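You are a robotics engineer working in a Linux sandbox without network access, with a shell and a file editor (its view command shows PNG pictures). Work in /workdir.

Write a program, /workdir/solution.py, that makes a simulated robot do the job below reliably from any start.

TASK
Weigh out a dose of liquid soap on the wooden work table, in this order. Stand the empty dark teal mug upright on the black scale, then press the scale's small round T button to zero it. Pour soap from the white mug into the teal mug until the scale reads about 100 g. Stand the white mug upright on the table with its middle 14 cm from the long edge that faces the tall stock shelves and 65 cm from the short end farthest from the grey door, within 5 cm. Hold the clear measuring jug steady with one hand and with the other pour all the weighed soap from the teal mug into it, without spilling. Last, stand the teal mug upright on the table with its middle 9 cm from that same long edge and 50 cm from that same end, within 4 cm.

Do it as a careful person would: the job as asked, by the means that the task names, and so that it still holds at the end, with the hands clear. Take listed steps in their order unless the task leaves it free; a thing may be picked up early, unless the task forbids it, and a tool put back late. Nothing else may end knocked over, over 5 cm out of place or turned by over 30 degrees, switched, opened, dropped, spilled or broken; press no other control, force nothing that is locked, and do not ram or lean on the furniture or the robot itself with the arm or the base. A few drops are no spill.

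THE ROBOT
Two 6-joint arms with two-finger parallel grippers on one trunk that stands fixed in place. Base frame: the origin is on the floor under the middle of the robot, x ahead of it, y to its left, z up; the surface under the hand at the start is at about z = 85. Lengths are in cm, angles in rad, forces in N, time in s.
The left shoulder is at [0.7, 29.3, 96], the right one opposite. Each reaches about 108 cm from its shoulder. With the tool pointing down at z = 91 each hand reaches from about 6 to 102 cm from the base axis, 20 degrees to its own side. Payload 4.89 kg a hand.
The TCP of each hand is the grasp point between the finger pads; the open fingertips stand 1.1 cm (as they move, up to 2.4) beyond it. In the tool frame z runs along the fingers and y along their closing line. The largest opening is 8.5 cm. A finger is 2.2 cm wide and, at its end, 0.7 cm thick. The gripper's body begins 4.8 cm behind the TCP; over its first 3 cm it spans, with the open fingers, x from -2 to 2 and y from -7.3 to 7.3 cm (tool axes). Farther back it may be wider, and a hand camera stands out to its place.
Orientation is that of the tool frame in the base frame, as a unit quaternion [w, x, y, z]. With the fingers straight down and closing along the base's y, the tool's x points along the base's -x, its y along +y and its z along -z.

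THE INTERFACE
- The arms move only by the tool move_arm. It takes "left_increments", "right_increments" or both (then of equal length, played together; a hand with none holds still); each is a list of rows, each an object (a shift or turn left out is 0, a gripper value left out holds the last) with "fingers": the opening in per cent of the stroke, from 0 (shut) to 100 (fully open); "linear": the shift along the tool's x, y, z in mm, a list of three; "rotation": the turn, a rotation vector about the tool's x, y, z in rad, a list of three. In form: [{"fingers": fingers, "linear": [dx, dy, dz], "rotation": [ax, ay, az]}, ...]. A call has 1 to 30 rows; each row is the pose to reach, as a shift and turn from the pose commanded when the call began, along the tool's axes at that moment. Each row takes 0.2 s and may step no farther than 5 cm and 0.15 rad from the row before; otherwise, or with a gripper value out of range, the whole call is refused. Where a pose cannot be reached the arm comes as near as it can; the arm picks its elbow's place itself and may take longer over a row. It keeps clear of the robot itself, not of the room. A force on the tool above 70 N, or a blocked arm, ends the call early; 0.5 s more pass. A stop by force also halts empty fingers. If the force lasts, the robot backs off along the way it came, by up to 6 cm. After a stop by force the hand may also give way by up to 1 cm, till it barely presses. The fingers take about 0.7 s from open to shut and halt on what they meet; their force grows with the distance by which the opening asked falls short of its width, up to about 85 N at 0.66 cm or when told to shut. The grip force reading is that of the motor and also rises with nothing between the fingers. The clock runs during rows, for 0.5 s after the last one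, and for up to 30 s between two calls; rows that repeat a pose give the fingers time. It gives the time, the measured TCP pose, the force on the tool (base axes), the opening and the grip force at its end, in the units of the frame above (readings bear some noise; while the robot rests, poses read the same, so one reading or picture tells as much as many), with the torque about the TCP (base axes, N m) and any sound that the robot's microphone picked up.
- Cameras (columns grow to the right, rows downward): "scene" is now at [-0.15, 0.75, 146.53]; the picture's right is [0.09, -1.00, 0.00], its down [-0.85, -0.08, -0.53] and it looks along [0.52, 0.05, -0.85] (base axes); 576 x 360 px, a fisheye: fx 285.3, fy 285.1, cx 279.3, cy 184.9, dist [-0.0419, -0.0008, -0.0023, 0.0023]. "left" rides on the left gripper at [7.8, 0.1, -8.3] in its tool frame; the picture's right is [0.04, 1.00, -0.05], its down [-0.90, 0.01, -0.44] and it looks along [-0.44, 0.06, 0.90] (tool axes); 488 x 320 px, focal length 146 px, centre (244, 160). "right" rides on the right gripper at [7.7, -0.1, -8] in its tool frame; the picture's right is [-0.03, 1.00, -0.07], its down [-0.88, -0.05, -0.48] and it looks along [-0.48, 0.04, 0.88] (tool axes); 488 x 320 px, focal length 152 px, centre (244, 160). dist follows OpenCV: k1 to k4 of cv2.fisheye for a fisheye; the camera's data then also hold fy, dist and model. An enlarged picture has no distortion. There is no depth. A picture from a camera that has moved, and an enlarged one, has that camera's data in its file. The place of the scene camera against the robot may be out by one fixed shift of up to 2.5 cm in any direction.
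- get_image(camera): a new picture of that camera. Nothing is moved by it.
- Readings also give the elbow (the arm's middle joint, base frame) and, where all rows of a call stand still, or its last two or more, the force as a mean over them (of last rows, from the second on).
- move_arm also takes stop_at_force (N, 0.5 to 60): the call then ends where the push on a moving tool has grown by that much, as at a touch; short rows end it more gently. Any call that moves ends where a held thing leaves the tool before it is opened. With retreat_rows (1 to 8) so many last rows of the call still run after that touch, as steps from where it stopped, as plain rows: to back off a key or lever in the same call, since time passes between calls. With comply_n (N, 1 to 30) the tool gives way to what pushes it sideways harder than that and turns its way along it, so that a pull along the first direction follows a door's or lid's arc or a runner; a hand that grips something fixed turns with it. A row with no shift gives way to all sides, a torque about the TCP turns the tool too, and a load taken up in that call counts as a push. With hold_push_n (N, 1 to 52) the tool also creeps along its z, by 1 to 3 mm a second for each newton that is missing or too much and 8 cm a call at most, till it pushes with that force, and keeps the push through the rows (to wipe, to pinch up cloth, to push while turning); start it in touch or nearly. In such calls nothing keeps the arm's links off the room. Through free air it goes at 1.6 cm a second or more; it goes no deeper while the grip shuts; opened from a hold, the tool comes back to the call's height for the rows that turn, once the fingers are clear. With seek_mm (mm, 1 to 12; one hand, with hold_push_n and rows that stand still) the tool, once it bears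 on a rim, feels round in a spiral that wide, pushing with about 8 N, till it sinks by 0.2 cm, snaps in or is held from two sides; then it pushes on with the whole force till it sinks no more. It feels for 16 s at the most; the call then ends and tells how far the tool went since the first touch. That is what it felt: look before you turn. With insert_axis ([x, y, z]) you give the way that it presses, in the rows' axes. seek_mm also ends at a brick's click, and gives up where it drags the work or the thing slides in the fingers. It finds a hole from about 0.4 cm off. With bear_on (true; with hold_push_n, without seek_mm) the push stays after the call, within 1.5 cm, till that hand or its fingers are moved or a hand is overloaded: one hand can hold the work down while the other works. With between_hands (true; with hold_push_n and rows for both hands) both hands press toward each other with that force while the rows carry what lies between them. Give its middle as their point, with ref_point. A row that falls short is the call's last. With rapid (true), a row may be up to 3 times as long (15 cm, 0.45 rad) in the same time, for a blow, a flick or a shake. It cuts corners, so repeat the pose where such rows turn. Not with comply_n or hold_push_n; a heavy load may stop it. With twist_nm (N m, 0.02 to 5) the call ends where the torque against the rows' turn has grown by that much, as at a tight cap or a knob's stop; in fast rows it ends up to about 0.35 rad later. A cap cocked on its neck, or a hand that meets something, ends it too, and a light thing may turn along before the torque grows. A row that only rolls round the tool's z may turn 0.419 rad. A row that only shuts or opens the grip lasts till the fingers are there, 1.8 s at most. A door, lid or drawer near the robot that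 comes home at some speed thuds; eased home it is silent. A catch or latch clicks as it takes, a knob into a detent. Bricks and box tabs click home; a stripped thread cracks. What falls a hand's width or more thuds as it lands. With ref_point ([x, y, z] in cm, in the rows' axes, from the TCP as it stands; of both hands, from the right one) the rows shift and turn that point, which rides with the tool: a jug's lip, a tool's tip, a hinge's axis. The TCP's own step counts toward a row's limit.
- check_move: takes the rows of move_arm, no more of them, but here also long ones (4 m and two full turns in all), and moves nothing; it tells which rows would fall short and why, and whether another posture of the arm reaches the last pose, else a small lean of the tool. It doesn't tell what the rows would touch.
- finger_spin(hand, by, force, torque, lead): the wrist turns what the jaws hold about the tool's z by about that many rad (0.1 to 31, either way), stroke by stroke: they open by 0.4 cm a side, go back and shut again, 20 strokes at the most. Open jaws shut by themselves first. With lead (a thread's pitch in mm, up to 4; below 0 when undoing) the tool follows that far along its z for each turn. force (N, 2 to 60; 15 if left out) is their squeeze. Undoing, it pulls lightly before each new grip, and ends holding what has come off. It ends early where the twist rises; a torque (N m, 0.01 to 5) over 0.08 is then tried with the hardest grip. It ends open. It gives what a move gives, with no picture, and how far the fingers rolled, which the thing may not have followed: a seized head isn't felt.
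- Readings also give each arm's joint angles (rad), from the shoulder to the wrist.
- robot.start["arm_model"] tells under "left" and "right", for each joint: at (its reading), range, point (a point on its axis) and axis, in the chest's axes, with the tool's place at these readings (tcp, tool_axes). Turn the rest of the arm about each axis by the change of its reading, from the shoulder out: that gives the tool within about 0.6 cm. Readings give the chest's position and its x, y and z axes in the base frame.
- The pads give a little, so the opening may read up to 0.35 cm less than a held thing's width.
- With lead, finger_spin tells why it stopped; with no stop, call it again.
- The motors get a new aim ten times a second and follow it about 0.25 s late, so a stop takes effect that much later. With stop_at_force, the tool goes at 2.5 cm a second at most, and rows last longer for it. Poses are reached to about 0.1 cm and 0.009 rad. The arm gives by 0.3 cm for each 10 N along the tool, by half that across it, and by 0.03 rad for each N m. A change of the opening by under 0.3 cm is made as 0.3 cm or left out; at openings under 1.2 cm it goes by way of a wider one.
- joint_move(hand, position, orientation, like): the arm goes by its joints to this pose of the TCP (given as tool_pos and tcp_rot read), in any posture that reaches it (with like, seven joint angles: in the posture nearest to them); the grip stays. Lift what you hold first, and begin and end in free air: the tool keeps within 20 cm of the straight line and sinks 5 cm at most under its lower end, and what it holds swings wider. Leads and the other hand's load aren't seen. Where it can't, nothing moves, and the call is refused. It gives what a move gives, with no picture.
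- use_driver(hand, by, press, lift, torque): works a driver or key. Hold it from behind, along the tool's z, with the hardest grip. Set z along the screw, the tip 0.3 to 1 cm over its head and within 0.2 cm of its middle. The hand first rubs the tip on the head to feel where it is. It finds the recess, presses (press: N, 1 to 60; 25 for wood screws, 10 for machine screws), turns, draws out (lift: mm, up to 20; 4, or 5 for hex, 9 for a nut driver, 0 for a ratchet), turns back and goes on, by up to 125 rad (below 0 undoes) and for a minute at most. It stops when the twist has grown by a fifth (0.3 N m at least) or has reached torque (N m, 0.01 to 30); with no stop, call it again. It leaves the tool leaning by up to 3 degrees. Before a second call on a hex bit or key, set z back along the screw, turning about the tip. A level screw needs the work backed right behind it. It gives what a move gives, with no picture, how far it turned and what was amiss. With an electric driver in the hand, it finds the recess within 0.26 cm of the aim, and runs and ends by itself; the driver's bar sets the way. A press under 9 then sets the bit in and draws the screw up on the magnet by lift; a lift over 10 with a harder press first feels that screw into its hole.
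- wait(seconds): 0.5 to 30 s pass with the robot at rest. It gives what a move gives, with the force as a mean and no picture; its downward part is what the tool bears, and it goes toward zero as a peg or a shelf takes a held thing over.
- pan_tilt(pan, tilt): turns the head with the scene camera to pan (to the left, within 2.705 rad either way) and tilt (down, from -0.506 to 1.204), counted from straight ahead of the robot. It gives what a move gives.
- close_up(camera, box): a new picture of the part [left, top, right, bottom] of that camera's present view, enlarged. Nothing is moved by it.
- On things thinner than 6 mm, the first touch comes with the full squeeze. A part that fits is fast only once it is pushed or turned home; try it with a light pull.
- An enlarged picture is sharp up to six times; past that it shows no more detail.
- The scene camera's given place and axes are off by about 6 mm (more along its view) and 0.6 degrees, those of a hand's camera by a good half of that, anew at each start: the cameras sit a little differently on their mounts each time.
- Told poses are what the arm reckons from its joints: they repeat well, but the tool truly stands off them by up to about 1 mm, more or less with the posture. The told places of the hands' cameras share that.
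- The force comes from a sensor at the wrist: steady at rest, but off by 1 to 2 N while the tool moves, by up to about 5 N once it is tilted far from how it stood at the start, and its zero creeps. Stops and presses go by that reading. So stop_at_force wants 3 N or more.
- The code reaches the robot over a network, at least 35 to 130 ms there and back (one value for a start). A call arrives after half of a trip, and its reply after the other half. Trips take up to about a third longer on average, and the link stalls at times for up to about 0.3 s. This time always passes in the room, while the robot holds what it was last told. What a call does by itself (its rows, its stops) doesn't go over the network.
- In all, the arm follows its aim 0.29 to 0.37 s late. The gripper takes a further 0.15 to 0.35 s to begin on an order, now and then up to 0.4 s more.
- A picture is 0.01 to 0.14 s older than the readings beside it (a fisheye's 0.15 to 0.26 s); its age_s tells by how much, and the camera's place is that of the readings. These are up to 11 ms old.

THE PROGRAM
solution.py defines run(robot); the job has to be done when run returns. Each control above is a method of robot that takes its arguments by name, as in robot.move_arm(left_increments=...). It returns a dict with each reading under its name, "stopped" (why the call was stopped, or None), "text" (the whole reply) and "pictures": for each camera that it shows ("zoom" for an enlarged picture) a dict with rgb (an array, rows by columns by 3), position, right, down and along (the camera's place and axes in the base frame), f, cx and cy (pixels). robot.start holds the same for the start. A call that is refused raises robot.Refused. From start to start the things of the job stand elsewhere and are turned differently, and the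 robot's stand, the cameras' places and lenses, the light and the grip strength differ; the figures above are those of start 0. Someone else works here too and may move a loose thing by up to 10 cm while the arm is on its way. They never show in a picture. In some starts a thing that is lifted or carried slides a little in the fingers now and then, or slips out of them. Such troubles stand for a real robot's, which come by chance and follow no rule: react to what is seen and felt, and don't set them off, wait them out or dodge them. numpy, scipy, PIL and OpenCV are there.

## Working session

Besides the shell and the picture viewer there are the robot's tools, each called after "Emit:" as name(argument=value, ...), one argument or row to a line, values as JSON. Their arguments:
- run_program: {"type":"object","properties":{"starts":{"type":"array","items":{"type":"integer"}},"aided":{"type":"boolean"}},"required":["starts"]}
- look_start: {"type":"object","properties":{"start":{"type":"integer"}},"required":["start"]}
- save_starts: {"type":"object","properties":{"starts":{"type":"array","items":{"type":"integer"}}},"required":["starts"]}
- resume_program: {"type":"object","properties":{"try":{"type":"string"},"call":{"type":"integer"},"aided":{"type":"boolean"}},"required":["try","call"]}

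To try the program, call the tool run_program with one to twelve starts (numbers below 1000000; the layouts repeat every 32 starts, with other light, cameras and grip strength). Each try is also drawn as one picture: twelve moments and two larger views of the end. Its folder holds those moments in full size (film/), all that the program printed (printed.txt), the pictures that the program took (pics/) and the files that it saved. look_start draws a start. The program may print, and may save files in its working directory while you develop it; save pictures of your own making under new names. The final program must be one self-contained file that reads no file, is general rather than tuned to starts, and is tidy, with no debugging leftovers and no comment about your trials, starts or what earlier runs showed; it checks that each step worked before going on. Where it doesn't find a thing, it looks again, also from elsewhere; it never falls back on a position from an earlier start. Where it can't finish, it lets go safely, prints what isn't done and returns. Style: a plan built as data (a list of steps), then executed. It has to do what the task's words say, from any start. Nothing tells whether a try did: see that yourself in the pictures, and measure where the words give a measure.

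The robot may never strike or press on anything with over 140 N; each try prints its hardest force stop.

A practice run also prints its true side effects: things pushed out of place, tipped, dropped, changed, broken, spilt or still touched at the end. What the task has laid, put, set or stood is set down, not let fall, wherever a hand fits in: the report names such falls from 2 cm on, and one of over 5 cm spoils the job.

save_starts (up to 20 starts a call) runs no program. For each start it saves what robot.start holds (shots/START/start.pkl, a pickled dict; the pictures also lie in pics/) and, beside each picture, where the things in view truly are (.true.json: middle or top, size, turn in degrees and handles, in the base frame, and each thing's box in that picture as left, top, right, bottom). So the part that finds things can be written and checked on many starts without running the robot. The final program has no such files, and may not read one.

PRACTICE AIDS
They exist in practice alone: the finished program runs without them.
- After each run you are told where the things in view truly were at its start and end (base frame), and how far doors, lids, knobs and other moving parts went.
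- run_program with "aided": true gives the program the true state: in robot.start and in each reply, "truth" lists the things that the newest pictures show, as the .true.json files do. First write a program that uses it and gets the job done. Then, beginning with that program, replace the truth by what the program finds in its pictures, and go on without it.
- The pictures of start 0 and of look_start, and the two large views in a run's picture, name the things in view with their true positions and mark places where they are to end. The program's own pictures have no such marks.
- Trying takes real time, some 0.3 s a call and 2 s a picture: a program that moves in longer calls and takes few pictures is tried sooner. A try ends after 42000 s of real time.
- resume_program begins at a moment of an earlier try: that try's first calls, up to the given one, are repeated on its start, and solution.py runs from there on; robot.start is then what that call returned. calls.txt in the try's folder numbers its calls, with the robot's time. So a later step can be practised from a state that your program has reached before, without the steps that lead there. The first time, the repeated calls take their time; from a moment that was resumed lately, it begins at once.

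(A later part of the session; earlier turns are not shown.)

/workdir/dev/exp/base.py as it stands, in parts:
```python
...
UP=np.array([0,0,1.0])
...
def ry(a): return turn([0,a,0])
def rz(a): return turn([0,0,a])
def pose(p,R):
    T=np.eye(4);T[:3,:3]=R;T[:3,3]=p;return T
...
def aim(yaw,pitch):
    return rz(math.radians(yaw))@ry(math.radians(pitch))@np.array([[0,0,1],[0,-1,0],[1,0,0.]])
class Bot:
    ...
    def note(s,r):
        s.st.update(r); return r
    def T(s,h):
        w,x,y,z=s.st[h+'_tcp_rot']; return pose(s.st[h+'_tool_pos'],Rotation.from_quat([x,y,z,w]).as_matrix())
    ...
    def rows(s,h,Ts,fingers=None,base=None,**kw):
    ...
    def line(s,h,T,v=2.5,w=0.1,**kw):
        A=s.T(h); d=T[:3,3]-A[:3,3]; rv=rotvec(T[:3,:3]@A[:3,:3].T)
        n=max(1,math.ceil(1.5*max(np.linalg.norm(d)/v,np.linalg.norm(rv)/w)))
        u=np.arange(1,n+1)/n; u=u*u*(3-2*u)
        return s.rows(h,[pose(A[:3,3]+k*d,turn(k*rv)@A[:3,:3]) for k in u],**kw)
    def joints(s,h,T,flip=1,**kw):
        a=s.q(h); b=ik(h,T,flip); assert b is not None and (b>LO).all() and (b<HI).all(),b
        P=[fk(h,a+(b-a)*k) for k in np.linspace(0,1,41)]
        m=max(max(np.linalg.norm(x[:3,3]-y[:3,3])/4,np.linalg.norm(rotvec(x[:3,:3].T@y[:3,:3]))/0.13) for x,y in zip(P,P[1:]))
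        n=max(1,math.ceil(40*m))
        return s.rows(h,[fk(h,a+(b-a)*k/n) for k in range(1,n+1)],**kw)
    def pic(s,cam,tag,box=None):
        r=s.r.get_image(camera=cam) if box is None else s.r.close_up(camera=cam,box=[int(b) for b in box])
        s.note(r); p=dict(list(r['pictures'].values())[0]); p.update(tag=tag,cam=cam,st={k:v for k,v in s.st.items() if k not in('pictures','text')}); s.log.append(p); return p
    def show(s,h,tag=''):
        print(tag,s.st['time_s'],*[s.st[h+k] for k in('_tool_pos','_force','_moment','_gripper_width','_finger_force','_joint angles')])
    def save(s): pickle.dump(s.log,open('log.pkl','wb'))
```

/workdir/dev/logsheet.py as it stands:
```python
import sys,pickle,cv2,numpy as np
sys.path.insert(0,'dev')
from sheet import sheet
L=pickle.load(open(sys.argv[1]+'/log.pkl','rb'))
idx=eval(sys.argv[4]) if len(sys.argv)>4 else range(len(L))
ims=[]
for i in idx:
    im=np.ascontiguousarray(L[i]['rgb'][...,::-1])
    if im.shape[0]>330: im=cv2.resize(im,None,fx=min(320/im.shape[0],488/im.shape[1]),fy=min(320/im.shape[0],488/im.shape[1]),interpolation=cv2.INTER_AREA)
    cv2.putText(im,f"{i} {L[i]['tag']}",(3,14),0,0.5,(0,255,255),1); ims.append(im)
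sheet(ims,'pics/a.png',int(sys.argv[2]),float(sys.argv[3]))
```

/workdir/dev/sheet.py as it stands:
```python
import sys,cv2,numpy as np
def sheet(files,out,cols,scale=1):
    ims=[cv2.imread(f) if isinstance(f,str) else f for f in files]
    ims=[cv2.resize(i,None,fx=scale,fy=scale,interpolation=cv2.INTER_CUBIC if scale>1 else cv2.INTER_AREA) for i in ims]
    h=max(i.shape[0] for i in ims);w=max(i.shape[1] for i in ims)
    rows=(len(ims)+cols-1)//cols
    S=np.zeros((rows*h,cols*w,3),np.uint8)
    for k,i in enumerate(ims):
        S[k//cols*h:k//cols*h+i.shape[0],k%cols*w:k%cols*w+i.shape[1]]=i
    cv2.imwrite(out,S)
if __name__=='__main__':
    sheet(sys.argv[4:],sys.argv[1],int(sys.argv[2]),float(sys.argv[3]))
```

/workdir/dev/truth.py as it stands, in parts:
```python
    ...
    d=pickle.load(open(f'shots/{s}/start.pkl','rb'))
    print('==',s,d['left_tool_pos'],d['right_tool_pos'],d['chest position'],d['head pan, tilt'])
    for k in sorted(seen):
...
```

View /workdir/pics/a.png

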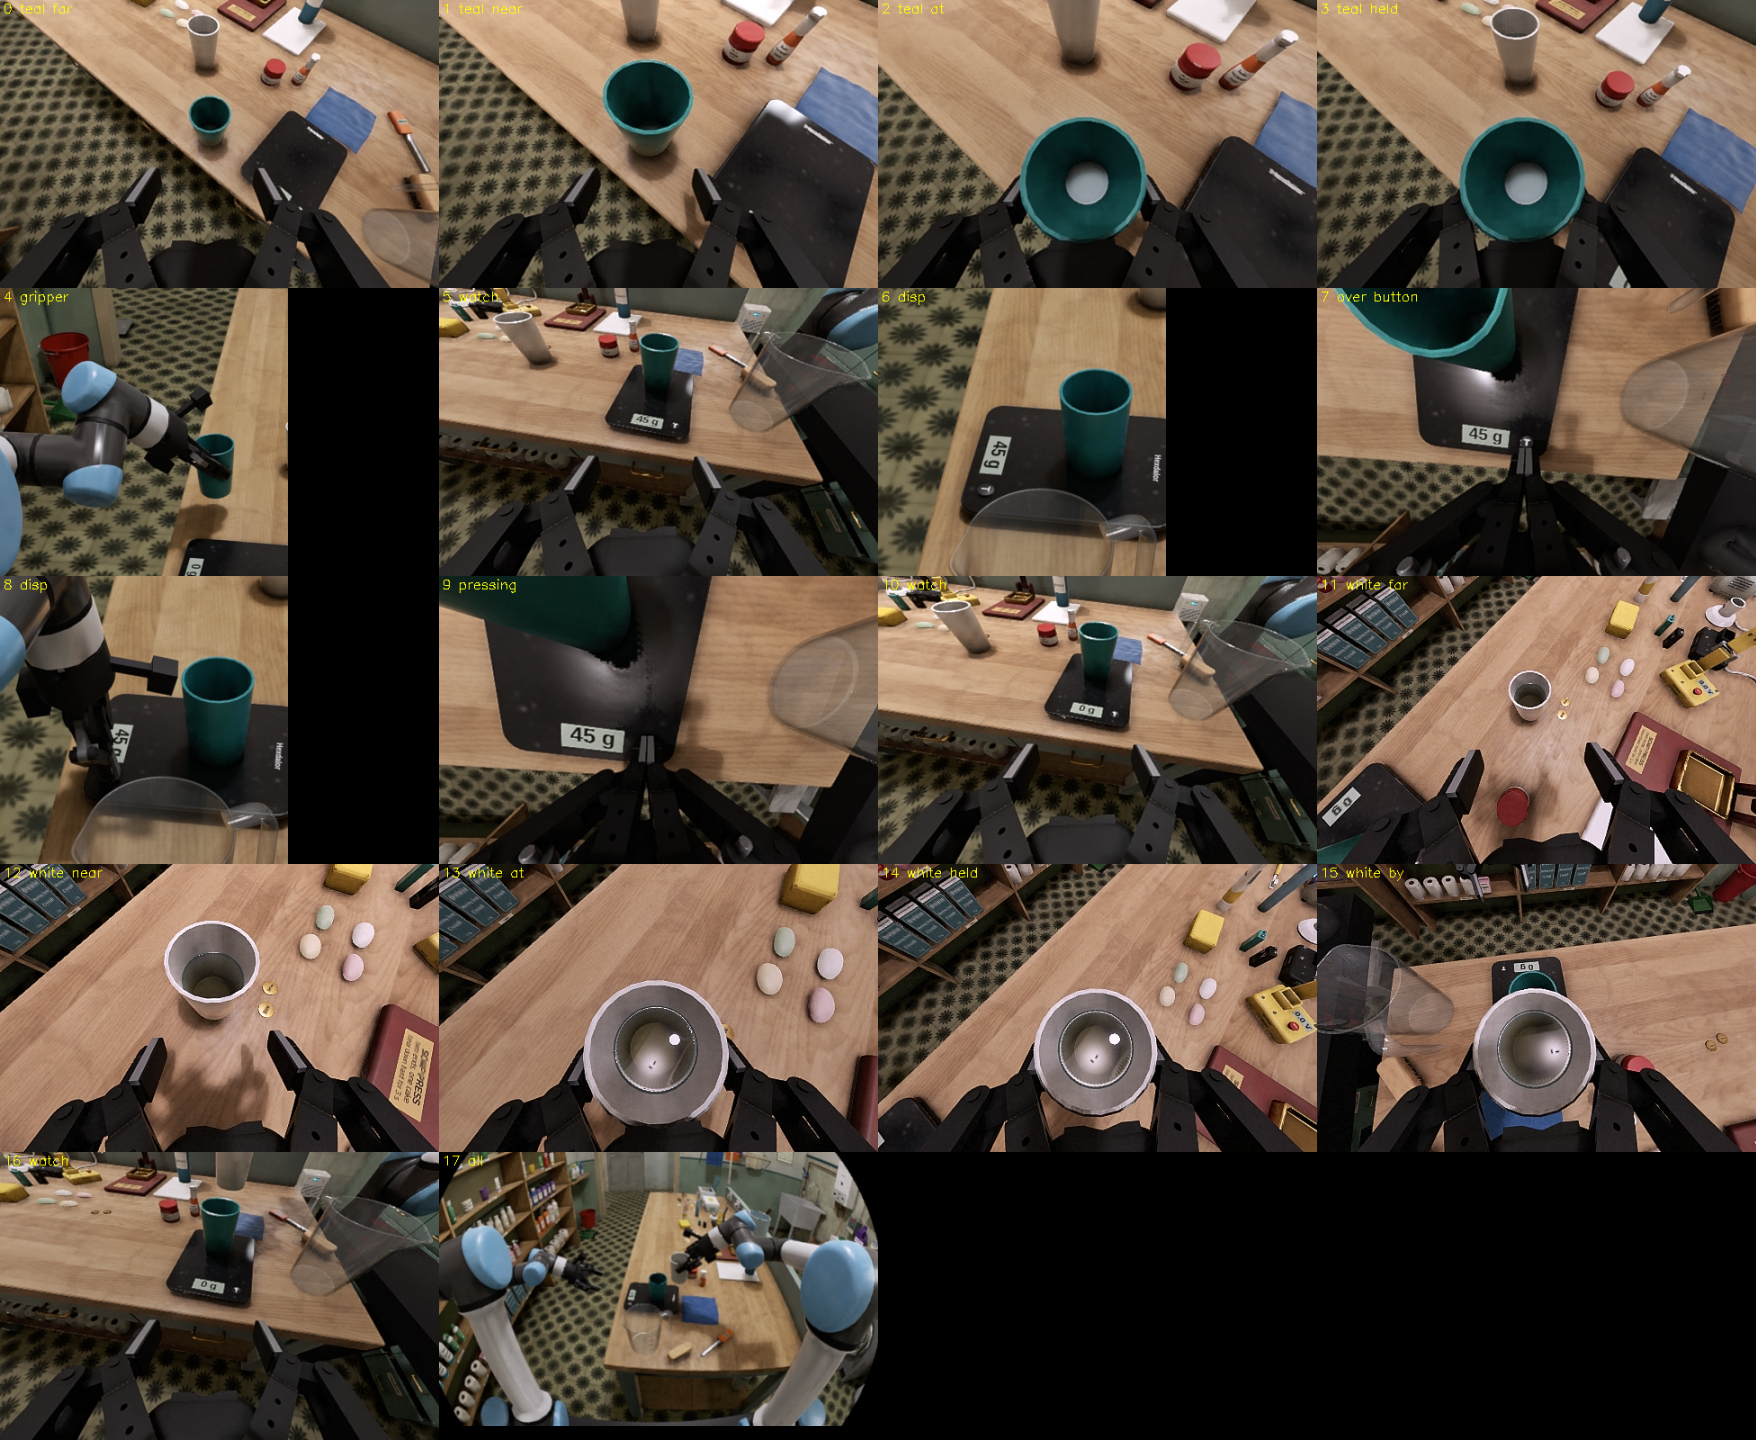

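```bash
cd /workdir; cat > dev/exp/e2.py <<'E'
def run(robot):
    b=Bot(robot)
    try: go(b)
    finally: b.save()
def go(b):
    b.note(b.r.wait(seconds=0.5))
    def d(y): return np.array([math.cos(math.radians(y)),math.sin(math.radians(y)),0])
    rim=np.array([66.3,-2.1,96.6]); h='right'
    b.line('left',pose([76,17,96],aim(-115,10)))
    G=np.linalg.inv(pose([64.7,-10.0,107.3],rz(math.radians(80))))@b.T(h)
    def P(t):
        R=rz(math.radians(85))@ry(math.radians(t)); lip=rim-d(85)*1.2+UP*(1.0+2.6/math.tan(math.radians(max(t,35))))
        return pose(lip-R@[3.4,0,0],R)@G
    b.line(h,P(10)); b.rows(h,[P(t) for t in range(12,41,2)]); b.pic('left','40'); b.pic('right','40')
    box=[130,30,374,190]
    last=40
    for t in list(range(42,65,2)):
        b.rows(h,[P(t)],base=P(last)); last=t
        for k in range(2):
            b.note(b.r.wait(seconds=1.0))
            b.pic('left',f"{t} {b.st['time_s']}",box)
    b.pic('right','64'); b.pic('scene','64',[220,120,330,220]); b.show(h)
    for k in range(8):
        b.note(b.r.wait(seconds=1.0+k)); b.pic('left',f"{t} {b.st['time_s']}",box)
    print([x for x in b.st['truth'] if 'mug' in x['name']])
E
cat dev/exp/base.py dev/exp/e2.py > solution.py
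```

```text
(no output)
```

Emit:
resume_program(
  try="004_start0",
  call=44,
  aided=true,
)

```text
start 0: the program ran to its end; ended at 177 s after 84 calls; force stops 0; side effects: water beaker tipped; water beaker is still touched; picture: runs/005_start0/film.png
truly, at the start (base frame, cm): tooth mug middle [85.9, 6.0, 89.9], turned 46.0 degrees; table scale pan top [66.1, -1.6, 86.8], turned 173.0 degrees; tooth mug middle [100.9, -11.9, 89.9], turned -68.0 degrees; work table top [128.6, -4.7, 85.0], turned 176.0 degrees; measuring jug middle [44.5, 1.5, 92.2], turned -70.0 degrees
truly, at the end (base frame, cm): tooth mug middle [66.4, -0.7, 91.7], turned 28.0 degrees; table scale pan top [66.1, -1.6, 86.8], turned 173.0 degrees; table scale tare button middle [61.9, 9.4, 86.9], slid to -0.0 (shut 0.0, open 0.2); tooth mug middle [65.7, -9.1, 99.8], turned -9.0 degrees; measuring jug middle [44.5, 1.5, 92.2], turned -70.0 degrees; table scale middle [66.3, 0.1, 85.9], turned 173.0 degrees; guest shampoo flip top middle [75.4, -22.6, 92.8], turned to -0.0 degrees (shut 0.0, open 150.0); blue cleaning cloth middle [60.1, -19.2, 85.1], its own corners [[68.5, -12.5, 85.1], [53.8, -11.0, 85.1], [51.9, -25.6, 85.1], [66.6, -27.1, 85.1]], 100% lying open; guest shampoo bottle middle [75.4, -22.7, 88.6], turned 170.0 degrees; face cream lid middle [82.4, -18.7, 89.0], turned 176.0 degrees; face cream jar middle [82.4, -18.7, 87.1], turned 176.0 degrees; plasters drawer middle [65.8, -0.5, 72.4], slid to 0.0 (shut 0.0, open 27.2); nail brush middle [39.3, -9.3, 86.6], turned 122.0 degrees; bath thermometer middle [43.1, -23.3, 85.6], turned -142.0 degrees; water softener tap middle [85.7, -39.8, 108.5], turned to -0.0 degrees (shut 0.0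, open 90.0); laundry token middle [103.2, -19.2, 85.1], turned 176.0 degrees
truly, parts that move: water softener tap turns from 0 (shut) to 90 (open) degrees: 0 at the start, 0 to 0 on the way, -0 at the end; soap press lever turns from 100 (shut) to 0 (open) degrees: 100 at the start, 100 to 100 on the way, 100 at the end; table scale tare button slides from 0 (shut) to 2 (open) mm: -0 at the start, -0 to -0 on the way, -0 at the end; guest shampoo flip top turns from 0 (shut) to 150 (open) degrees: -0 at the start, -0 to -0 on the way, -0 at the end; plasters drawer slides from 0 (shut) to 272 (open) mm: 0 at the start, 0 to 0 on the way, 0 at the end
 135.3 [65.8, -7.01, 101.26] [-0.6, -0.3, -1.5] [0.07, -0.06, 0.01] 6.92 73.9 [0.436, 0.607, 0.0, 1.094, 1.529, 1.864, 2.128]
[{'name': 'tooth mug', 'centre': [66.4, -0.7, 91.7], 'size': [7.4, 7.0, 9.8], 'yaw': 28.0, 'tilt': 0, 'foot_top_z': [86.8, 96.6]}, {'name': 'tooth mug', 'centre': [65.7, -9.1, 99.8], 'size': [7.4, 7.0, 9.8], 'yaw': -9.0, 'tilt': 66, 'foot_top_z': [93.9, 105.8]}]
```

```bash
cd /workdir; python3 dev/logsheet.py runs/005_start0 4 0.85 "[0,1,5,9,11,13,15,17,19,21,23,25,26,27,29,35]"
```

```text
(no output)
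```

View /workdir/pics/a.png

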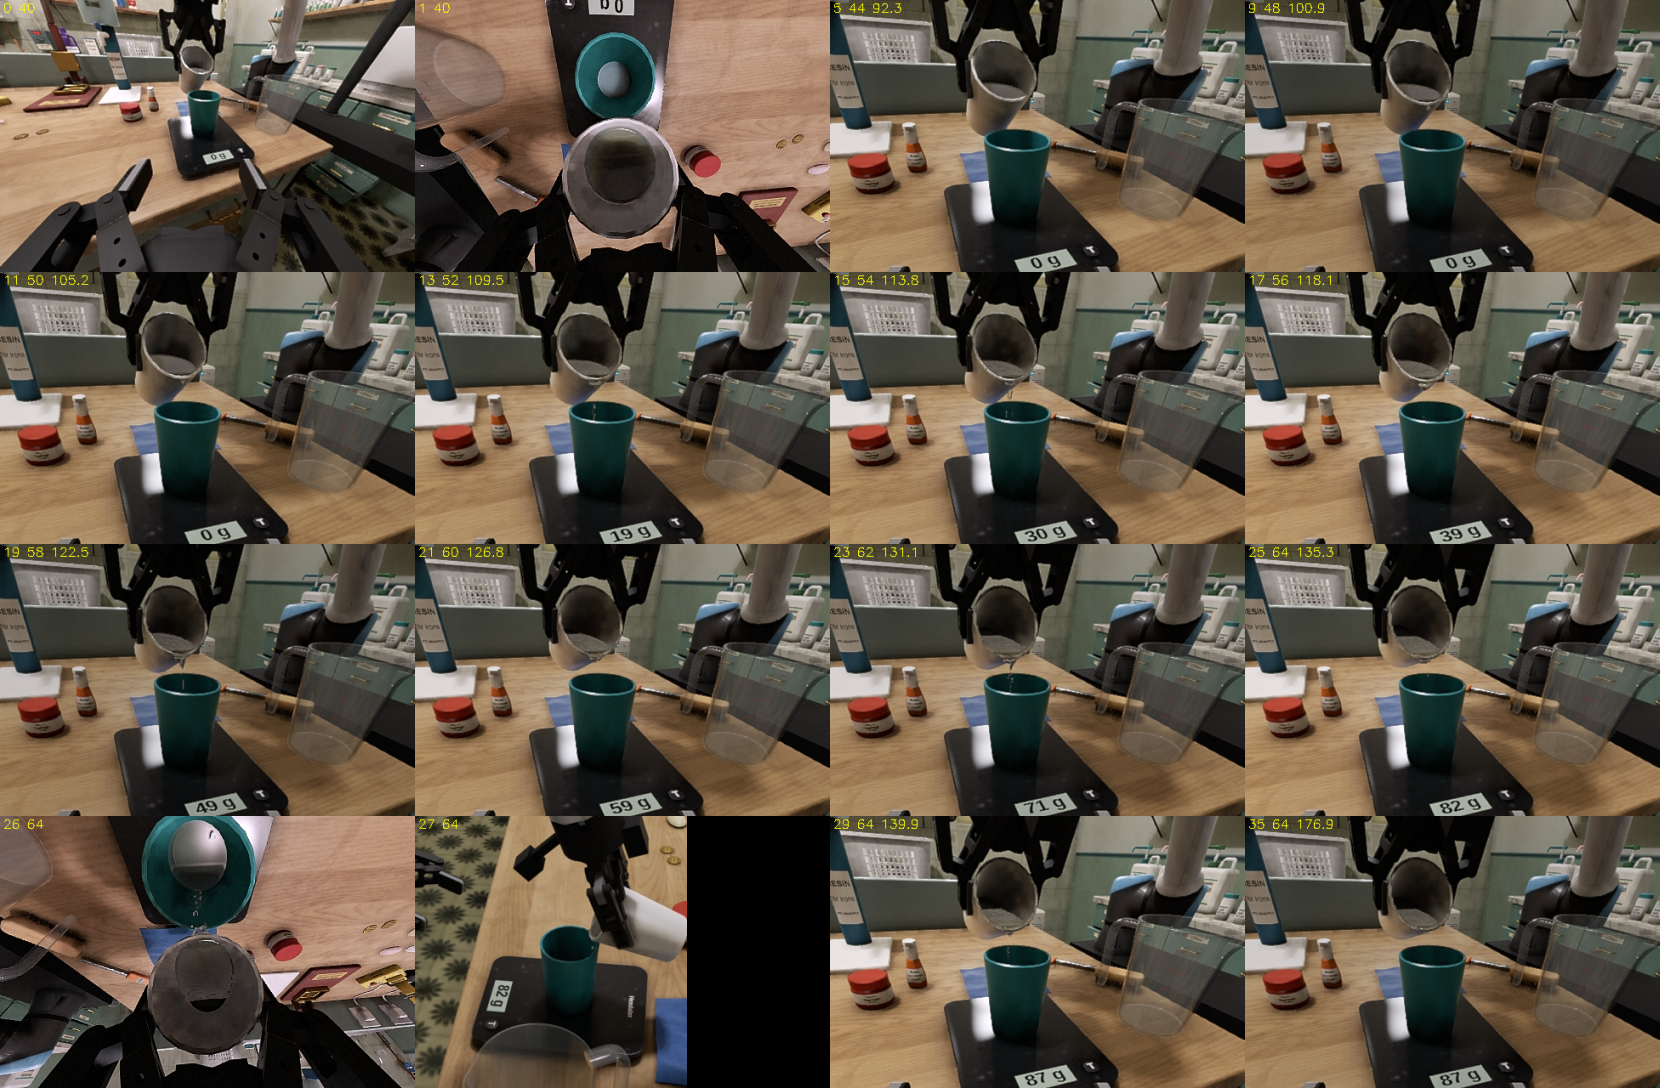

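```bash
cd /workdir; cat > /tmp/t.py <<'E'
import sys; sys.path.insert(0,'dev/exp'); sys.path.insert(0,'dev')
from base import *
from sheet import sheet
from PIL import Image,ImageDraw,ImageFont
L=pickle.load(open('runs/005_start0/log.pkl','rb'))
L3=[list(r['pictures'].values())[0] for r in pickle.load(open('runs/003_start0/log.pkl','rb')) if r['pictures']]
L4=pickle.load(open('runs/004_start0/log.pkl','rb'))
def proj(p,X):
    D=X-p['position']; z=D@p['along']; return np.stack([p['cx']+p['f']*(D@p['right'])/z,p['cy']+p['f']*(D@p['down'])/z],-1)
def rect(p,x0,x1,y0,y1,s):
    R=rz(math.radians(173)); 
    X,Y=np.meshgrid(np.arange(x0,x1,1/s),np.arange(y1,y0,-1/s)); P=np.stack([X,Y,0*X],-1)@R.T+[66.3,0.1,86.8]
    uv=proj(p,P).astype(np.float32)-0.5; return cv2.remap(p['rgb'][...,::-1].copy(),uv[...,0],uv[...,1],cv2.INTER_CUBIC)
ims=[]
for p in L:
    if p['cam']=='left' and p['f']>200:
        im=rect(p,-3.5,3.5,-10.5,-6.5,25); cv2.putText(im,p['tag'],(3,12),0,0.45,(0,255,255),1); ims.append(im)
sheet(ims[8:],'/tmp/a.png',8)
big=[rect(L4[9],-4,7,-11.5,-6,40),rect(L3[2],-4,7,-11.5,-6,40),rect(L[27],-4,7,-11.5,-6,40)]
sheet(big,'/tmp/b.png',3)
im=Image.new('RGB',(1300,200),'white'); D=ImageDraw.Draw(im); f=ImageFont.load_default(80); D.text((5,5),'45 g 0123456789 g',font=f,fill='black');D.text((5,100),'45 g 0123456789 g',font=f,fill='black',stroke_width=2)
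sheet(['/tmp/a.png'],'/tmp/a.png',1)
A=[cv2.imread('/tmp/a.png'),cv2.imread('/tmp/b.png'),np.array(im)]; w=max(a.shape[1] for a in A)
cv2.imwrite('pics/a.png',np.vstack([np.pad(a,((0,0),(0,w-a.shape[1]),(0,0))) for a in A]))
E
python3 /tmp/t.py; find / -name "*.ttf" -o -name "*.otf" 2>/dev/null | head
```

```text
(no output)
```

View /workdir/pics/a.png

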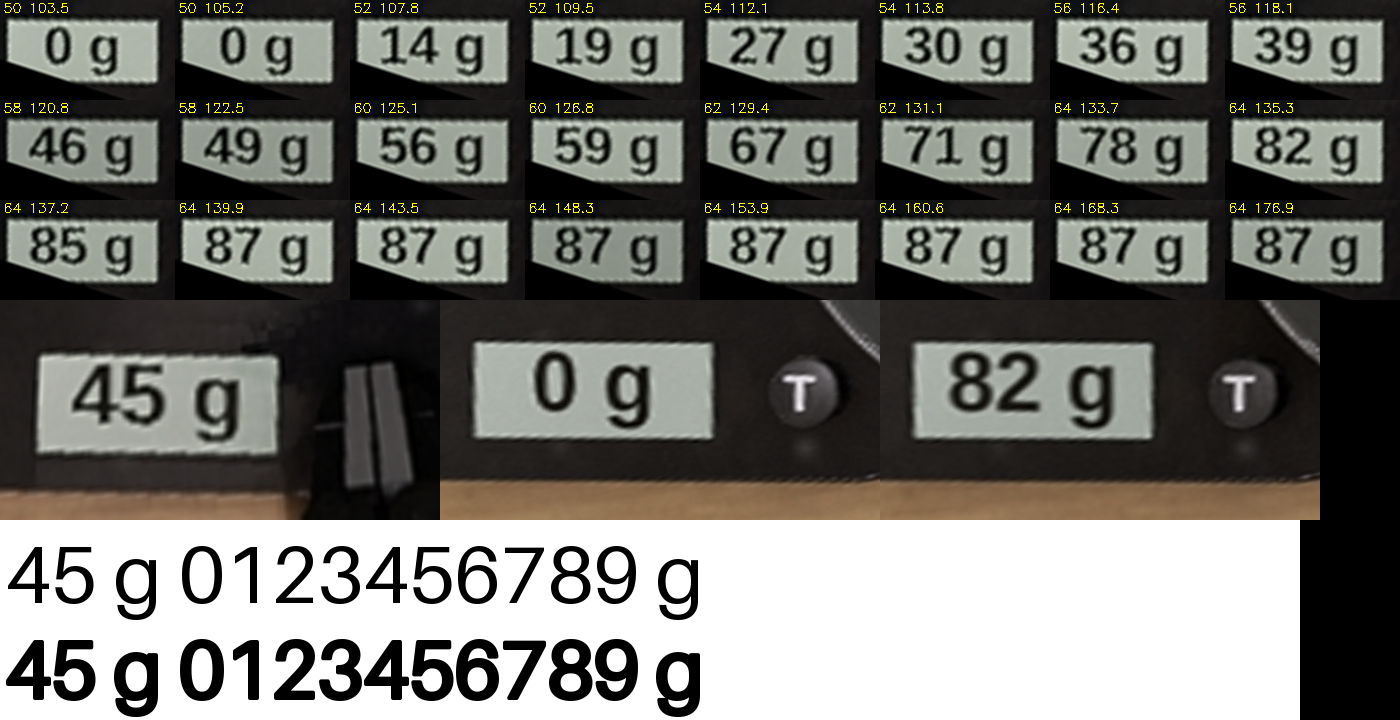

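```bash
cd /workdir; cat > /tmp/t.py <<'E'
import sys; sys.path.insert(0,'dev/exp'); sys.path.insert(0,'dev')
from base import *
from sheet import sheet
L3=[list(r['pictures'].values())[0] for r in pickle.load(open('runs/003_start0/log.pkl','rb')) if r['pictures']]
L4=pickle.load(open('runs/004_start0/log.pkl','rb'))
L5=pickle.load(open('runs/005_start0/log.pkl','rb'))
def proj(p,X):
    D=X-p['position']; z=D@p['along']; return np.stack([p['cx']+p['f']*(D@p['right'])/z,p['cy']+p['f']*(D@p['down'])/z],-1)
def draw(p,pts,s,crop):
    im=cv2.resize(p['rgb'][...,::-1],None,fx=s,fy=s,interpolation=cv2.INTER_CUBIC)
    for u,v in proj(p,pts)*s: cv2.circle(im,(int(u),int(v)),1,(0,255,0),-1)
    l,t,r,b=[int(c*s) for c in crop]; return im[t:b,l:r]
a=np.linspace(0,6.283,36,endpoint=False)
def circ(c,r,z): return c+np.stack([r*np.cos(a),r*np.sin(a),z+0*a],-1)
d=np.array([math.cos(math.radians(-70)),math.sin(math.radians(-70)),0]); n=np.cross(UP,d)
c=np.array([44.5,1.5,85])-1.3*d
H=[c+r*d+z*UP+s*n for r,z in [(6,13.5),(7,13.5),(8,13.5),(9,13.3),(10,12),(10,10),(9.8,8),(9.6,6),(9.5,4)] for s in(-1,1)]
pts=np.vstack([circ(c,6,14.5),circ(c,4.7,0),H])
w=np.array([100.9,-11.9,85]); t=np.array([85.9,6,85])
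mp=np.vstack([circ(w,3.5,9.8),circ(w,2.9,0),circ(t,3.5,9.8),circ(t,2.9,0)])
sheet([draw(L3[4],pts,1.8,(90,150,440,490)),draw(L3[7],pts,2.4,(80,60,340,300)),draw(L5[5],pts,3,(300,90,488,280)),draw(L3[3],mp,1.5,(60,180,490,540))],'pics/a.png',2)
E
python3 /tmp/t.py
```

```text
(no output)
```

View /workdir/pics/a.png

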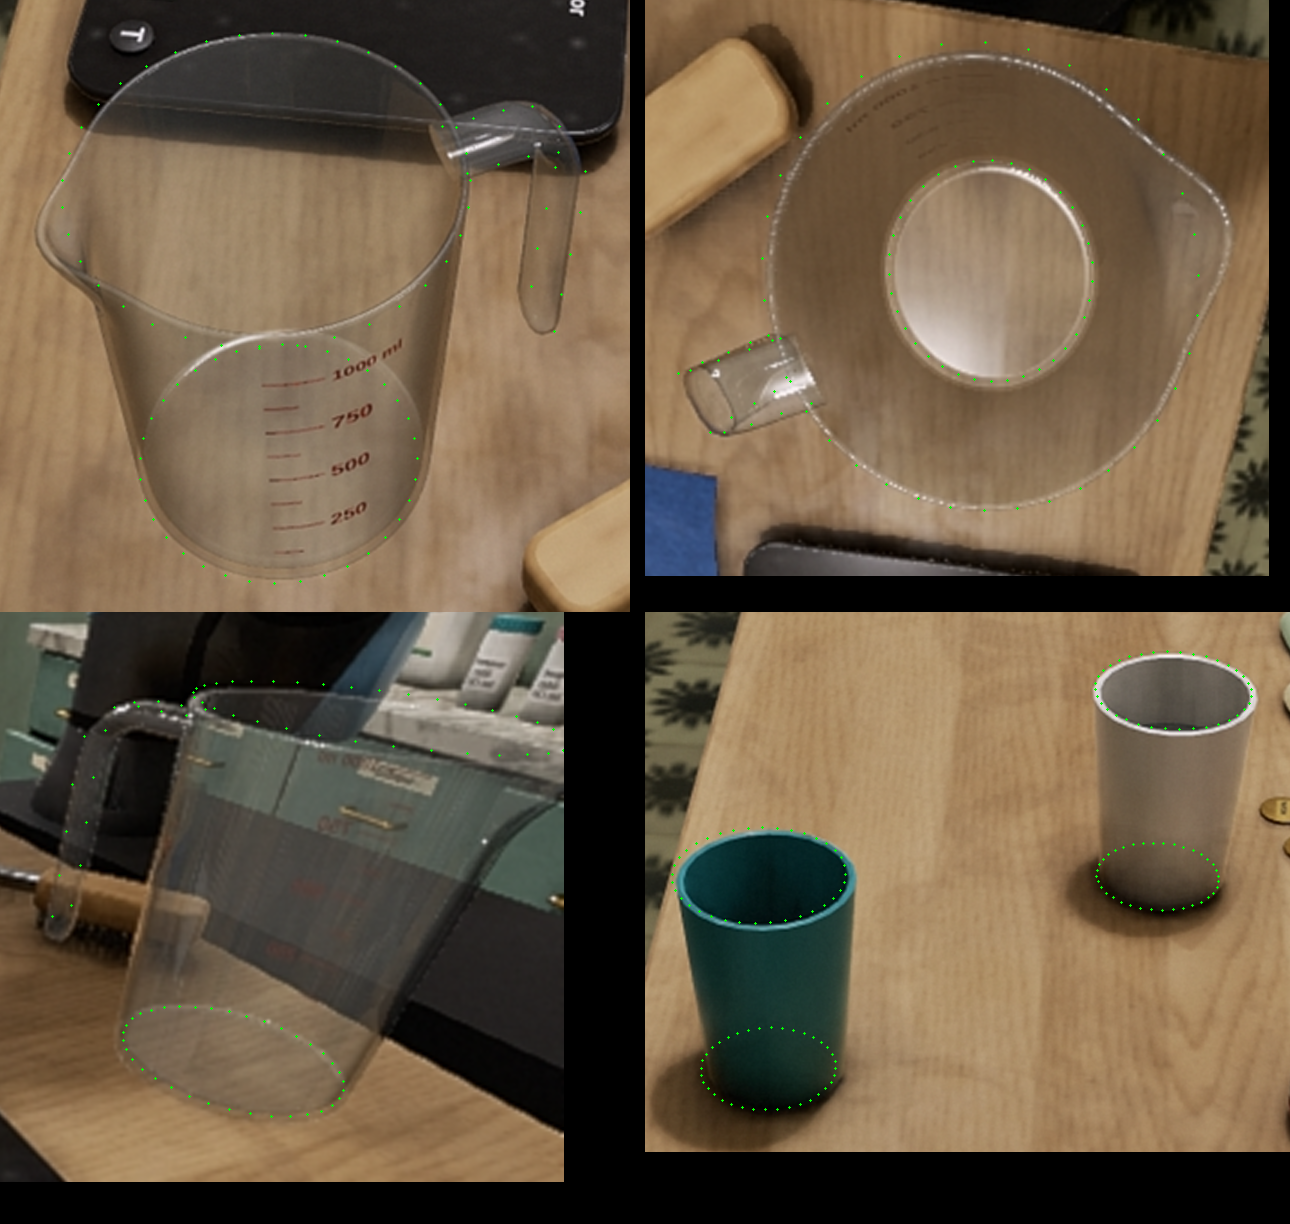

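```bash
cd /workdir; cat > dev/exp/e3.py <<'E'
def run(robot):
    b=Bot(robot)
    try: go(b)
    finally: b.save()
def go(b):
    b.note(b.r.wait(seconds=0.5))
    def d(y): return np.array([math.cos(math.radians(y)),math.sin(math.radians(y)),0])
    def mugs(): print([(x['centre'],x['tilt']) for x in b.st['truth'] if 'mug' in x['name'] or 'jug' in x['name']])
    rim=np.array([66.3,-2.1,96.6]); h='right'; G=np.eye(4); box=[212,152,292,232]
    def P(t):
        R=rz(math.radians(85))@ry(math.radians(t)); lip=rim-d(85)*(1.2+max(0,45-t)*0.2)+UP*(1.0+2.6/math.tan(math.radians(max(t,35))))
        return pose(lip-R@[3.4,0,0],R)@G
    G=np.linalg.inv(P(64))@b.T(h); rim=np.array([66.4,-0.7,96.6]); b.line(h,P(64),v=0.3)
    last=64
    for t in np.arange(64.5,68.6,0.5):
        b.rows(h,[P(t)]*3,base=P(last)); last=t
        b.pic('scene',f"{t} {b.st['time_s']}",box)
    b.rows(h,[P(last-5),P(last-9)],base=P(last)); b.pic('scene',f"back {b.st['time_s']}",box)
    b.note(b.r.wait(seconds=3)); b.pic('scene',f"back {b.st['time_s']}",box)
    b.rows(h,[P(t) for t in range(56,-1,-4)]); b.pic(h,'after'); mugs()
    b.line('left',pose([66,22,105],aim(-80,45)))
    goal=np.array([98.7,-2.9,85])
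    b.line(h,pose(goal+UP*14-d(35)*2,aim(35,45))); b.line(h,pose(goal+UP*9,aim(35,45)))
    b.line(h,pose(goal+UP*6.5,aim(35,45)),v=0.3,stop_at_force=4); b.show(h,'down')
    b.rows(h,[b.T(h)]*2,fingers=100)
    b.line(h,pose(goal+UP*14-d(35)*9,aim(35,45))); b.pic(h,'white put'); mugs()
    b.joints(h,pose([60,-22,118],aim(60,60)))
    h='left'; teal=rim-UP*9.8; Y=-85
    b.line(h,pose(teal+UP*8-d(Y)*8,aim(Y,45))); b.line(h,pose(teal+UP*5,aim(Y,45))); b.rows(h,[b.T(h)]*2,fingers=70); b.pic(h,'teal full'); b.show(h,'shut'); mugs()
    b.line(h,pose(teal+UP*22,aim(Y,45))); b.pic(h,'teal up'); mugs()
    jug=np.array([44.5,1.5,99.5])-1.3*d(-70)
    G2=pose([0,0,-4.8],aim(0,45))
    def Q(t):
        R=rz(math.radians(Y))@ry(math.radians(t)); lip=jug-d(Y)*np.interp(t,[0,55,120],[6,2,1])+UP*np.interp(t,[0,55,80,100,125],[12,4.5,3,3,5])
        return pose(lip-R@[3.4,0,0],R)@G2
    for top,hold in((86,5),(95,5),(110,8)):
        b.line(h,Q(0)); b.rows(h,[Q(t) for t in range(4,57,4)]); b.rows(h,[Q(t) for t in range(57,top+1,1)]); b.pic(h,f'tilt {top}')
        b.note(b.r.wait(seconds=hold)); b.pic(h,f'tilt {top}'); b.show(h,'top'); mugs()
        b.rows(h,[Q(t) for t in np.linspace(top,0,25)]); b.pic(h,f'after {top}')
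        b.line(h,pose(teal+UP*22,aim(Y,45))); b.line(h,pose(teal+UP*8.5,aim(Y,45)))
        b.line(h,pose(teal+UP*4.5,aim(Y,45)),v=0.4,stop_at_force=4); b.rows(h,[b.T(h)]*2,fingers=100); b.note(b.r.wait(seconds=1)); b.pic('scene',f'rest {top}',box)
        b.line(h,pose(teal+UP*5,aim(Y,45))); b.rows(h,[b.T(h)]*2,fingers=70); b.line(h,pose(teal+UP*22,aim(Y,45)))
    h='right'; grip=jug+d(-70)*9-UP*3
    b.line('left',pose([80,15,105],aim(-60,45)))
    b.joints(h,pose(grip+d(-70)*5+UP*7,aim(110,55))); b.pic(h,'handle')
    b.line(h,pose(grip,aim(110,55)),fingers=60,stop_at_force=6); b.pic(h,'handle'); b.show(h,'handle'); b.rows(h,[b.T(h)]*2,fingers=15); b.show(h,'handle'); b.pic(h,'handle'); mugs()
E
cat dev/exp/base.py dev/exp/e3.py > solution.py; tail -2 runs/005_start0/calls.txt
```

```text
127 176.9 s wait
128 177.0 s close_up
```

Emit:
resume_program(
  try="005_start0",
  call=128,
  aided=true,
)

```text
start 0: the program ran to its end; ended at 393 s after 100 calls; force stops 0; side effects: jug is still touched; tooth mug is still touched; picture: runs/006_start0/film.png
truly, at the start (base frame, cm): tooth mug middle [85.9, 6.0, 89.9], turned 46.0 degrees; table scale pan top [66.1, -1.6, 86.8], turned 173.0 degrees; tooth mug middle [100.9, -11.9, 89.9], turned -68.0 degrees; work table top [128.6, -4.7, 85.0], turned 176.0 degrees; measuring jug middle [44.5, 1.5, 92.2], turned -70.0 degrees
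truly, at the end (base frame, cm): tooth mug middle [80.5, 14.1, 105.2], turned 47.0 degrees; table scale pan top [66.1, -1.6, 86.8], turned 173.0 degrees; table scale tare button middle [61.9, 9.4, 86.9], slid to -0.0 (shut 0.0, open 0.2); tooth mug middle [99.1, -2.9, 89.9], turned -69.0 degrees; work table top [128.6, -4.7, 85.0], turned 176.0 degrees; measuring jug middle [44.5, 1.0, 92.2], turned -69.0 degrees; nail brush middle [39.3, -9.3, 86.6], turned 122.0 degrees; blue cleaning cloth middle [60.1, -19.2, 85.1], its own corners [[68.5, -12.5, 85.1], [53.8, -11.0, 85.1], [51.9, -25.6, 85.1], [66.6, -27.1, 85.1]], 100% lying open; bath thermometer middle [43.1, -23.3, 85.6], turned -142.0 degrees; table scale middle [66.3, 0.1, 85.9], turned 173.0 degrees; guest shampoo flip top middle [75.4, -22.6, 92.8], turned to -0.0 degrees (shut 0.0, open 150.0); guest shampoo bottle middle [75.4, -22.7, 88.6], turned 170.0 degrees; face cream lid middle [82.4, -18.7, 89.0], turned 176.0 degrees; face cream jar middle [82.4, -18.7, 87.1], turned 176.0 degrees
truly, parts that move: table scale tare button slides from 0 (shut) to 2 (open) mm: -0 at the start, -0 to -0 on the way, -0 at the end; guest shampoo flip top turns from 0 (shut) to 150 (open) degrees: -0 at the start, -0 to -0 on the way, -0 at the end; plasters drawer slides from 0 (shut) to 272 (open) mm: 0 at the start, 0 to 0 on the way, 0 at the end; cloths drawer slides from 0 (shut) to 272 (open) mm: 0 at the start, 0 to 0 on the way, 0 at the end
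[([66.4, -0.7, 91.7], 0), ([65.3, -14.3, 96.4], 3), ([44.5, 1.5, 92.2], 0)]
STOP stopped in row 11 (right hand): the force on the tool changed by as much as was asked; the commanded pose now lies on the row's line, as far along as the tool got
down 214.8 [98.7, -2.89, 92.52] [1.1, 0.1, 1.0] [0.02, 0.06, 0.04] 6.92 73.6 [0.195, 1.114, 0.0, 0.766, 2.623, 1.276, 2.838]
[([66.4, -0.7, 91.7], 0), ([99.1, -2.9, 89.9], 0), ([44.5, 1.5, 92.2], 0)]
shut 228.9 [66.36, -0.65, 91.79] [1.1, 1.8, 0.8] [-0.1, 0.1, -0.14] 6.55 51.1 [0.201, 0.579, 0.0, 1.695, 2.55, 0.829, 1.967]
[([66.5, -1.7, 91.7], 0), ([99.1, -2.9, 89.9], 0), ([44.5, 1.5, 92.2], 0)]
[([66.7, -1.7, 108.7], 0), ([99.1, -2.9, 89.9], 0), ([44.5, 1.5, 92.2], 0)]
top 252.2 [43.46, 9.32, 105.51] [-2.5, -1.3, 0.2] [0.03, -0.2, -0.2] 6.37 37.0 [0.677, 0.326, 0.0, 1.431, 1.215, 2.061, 2.473]
[([43.6, 8.6, 104.1], 90), ([99.1, -2.9, 89.9], 0), ([44.5, 1.5, 92.2], 0)]
top 300.7 [43.55, 8.63, 106.33] [-3.2, -1.5, 0.3] [-0.01, -0.22, -0.32] 6.48 49.8 [0.716, 0.421, 0.0, 1.314, 1.025, 2.131, 2.592]
[([43.6, 8.8, 105.2], 95), ([99.1, -2.9, 89.9], 0), ([44.5, 1.5, 92.2], 0)]
top 354.9 [43.68, 7.22, 107.87] [-4.0, -0.9, 0.7] [-0.18, -0.14, -0.49] 6.44 41.4 [0.766, 0.588, 0.0, 1.105, 0.677, 2.211, 2.786]
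[([43.7, 7.9, 106.3], 110), ([99.1, -2.9, 89.9], 0), ([44.5, 1.3, 92.2], 0)]
STOP stopped in row 16 (left hand): the force on the tool changed by as much as was asked; the commanded pose now lies on the row's line, as far along as the tool got
handle 390.6 [47.2, -5.69, 96.53] [0.9, 0.6, 0.0] [-0.07, 0.04, 0.09] 5.07 0.1 [0.206, 0.154, 0.0, 1.97, 2.021, 0.969, 1.396]
handle 392.6 [47.12, -5.71, 96.51] [0.5, 0.6, 0.5] [-0.05, -0.04, 0.11] 2.17 69.2 [0.206, 0.152, 0.0, 1.974, 2.025, 0.967, 1.398]
[([80.5, 14.1, 105.2], 3), ([99.1, -2.9, 89.9], 0), ([44.5, 1.0, 92.2], 0)]
```

```bash
cd /workdir; python3 dev/logsheet.py runs/006_start0 11 0.5 "range(11)"; cp pics/a.png /tmp/a1.png;  python3 dev/logsheet.py runs/006_start0 5 0.72 "range(11,30)"; python3 -c "
import cv2,numpy as np
A=[cv2.imread('/tmp/a1.png'),cv2.imread('pics/a.png')]; w=max(a.shape[1] for a in A)
cv2.imwrite('pics/a.png',np.vstack([np.pad(a,((0,0),(0,w-a.shape[1]),(0,0))) for a in A]))"
```

```text
(no output)
```

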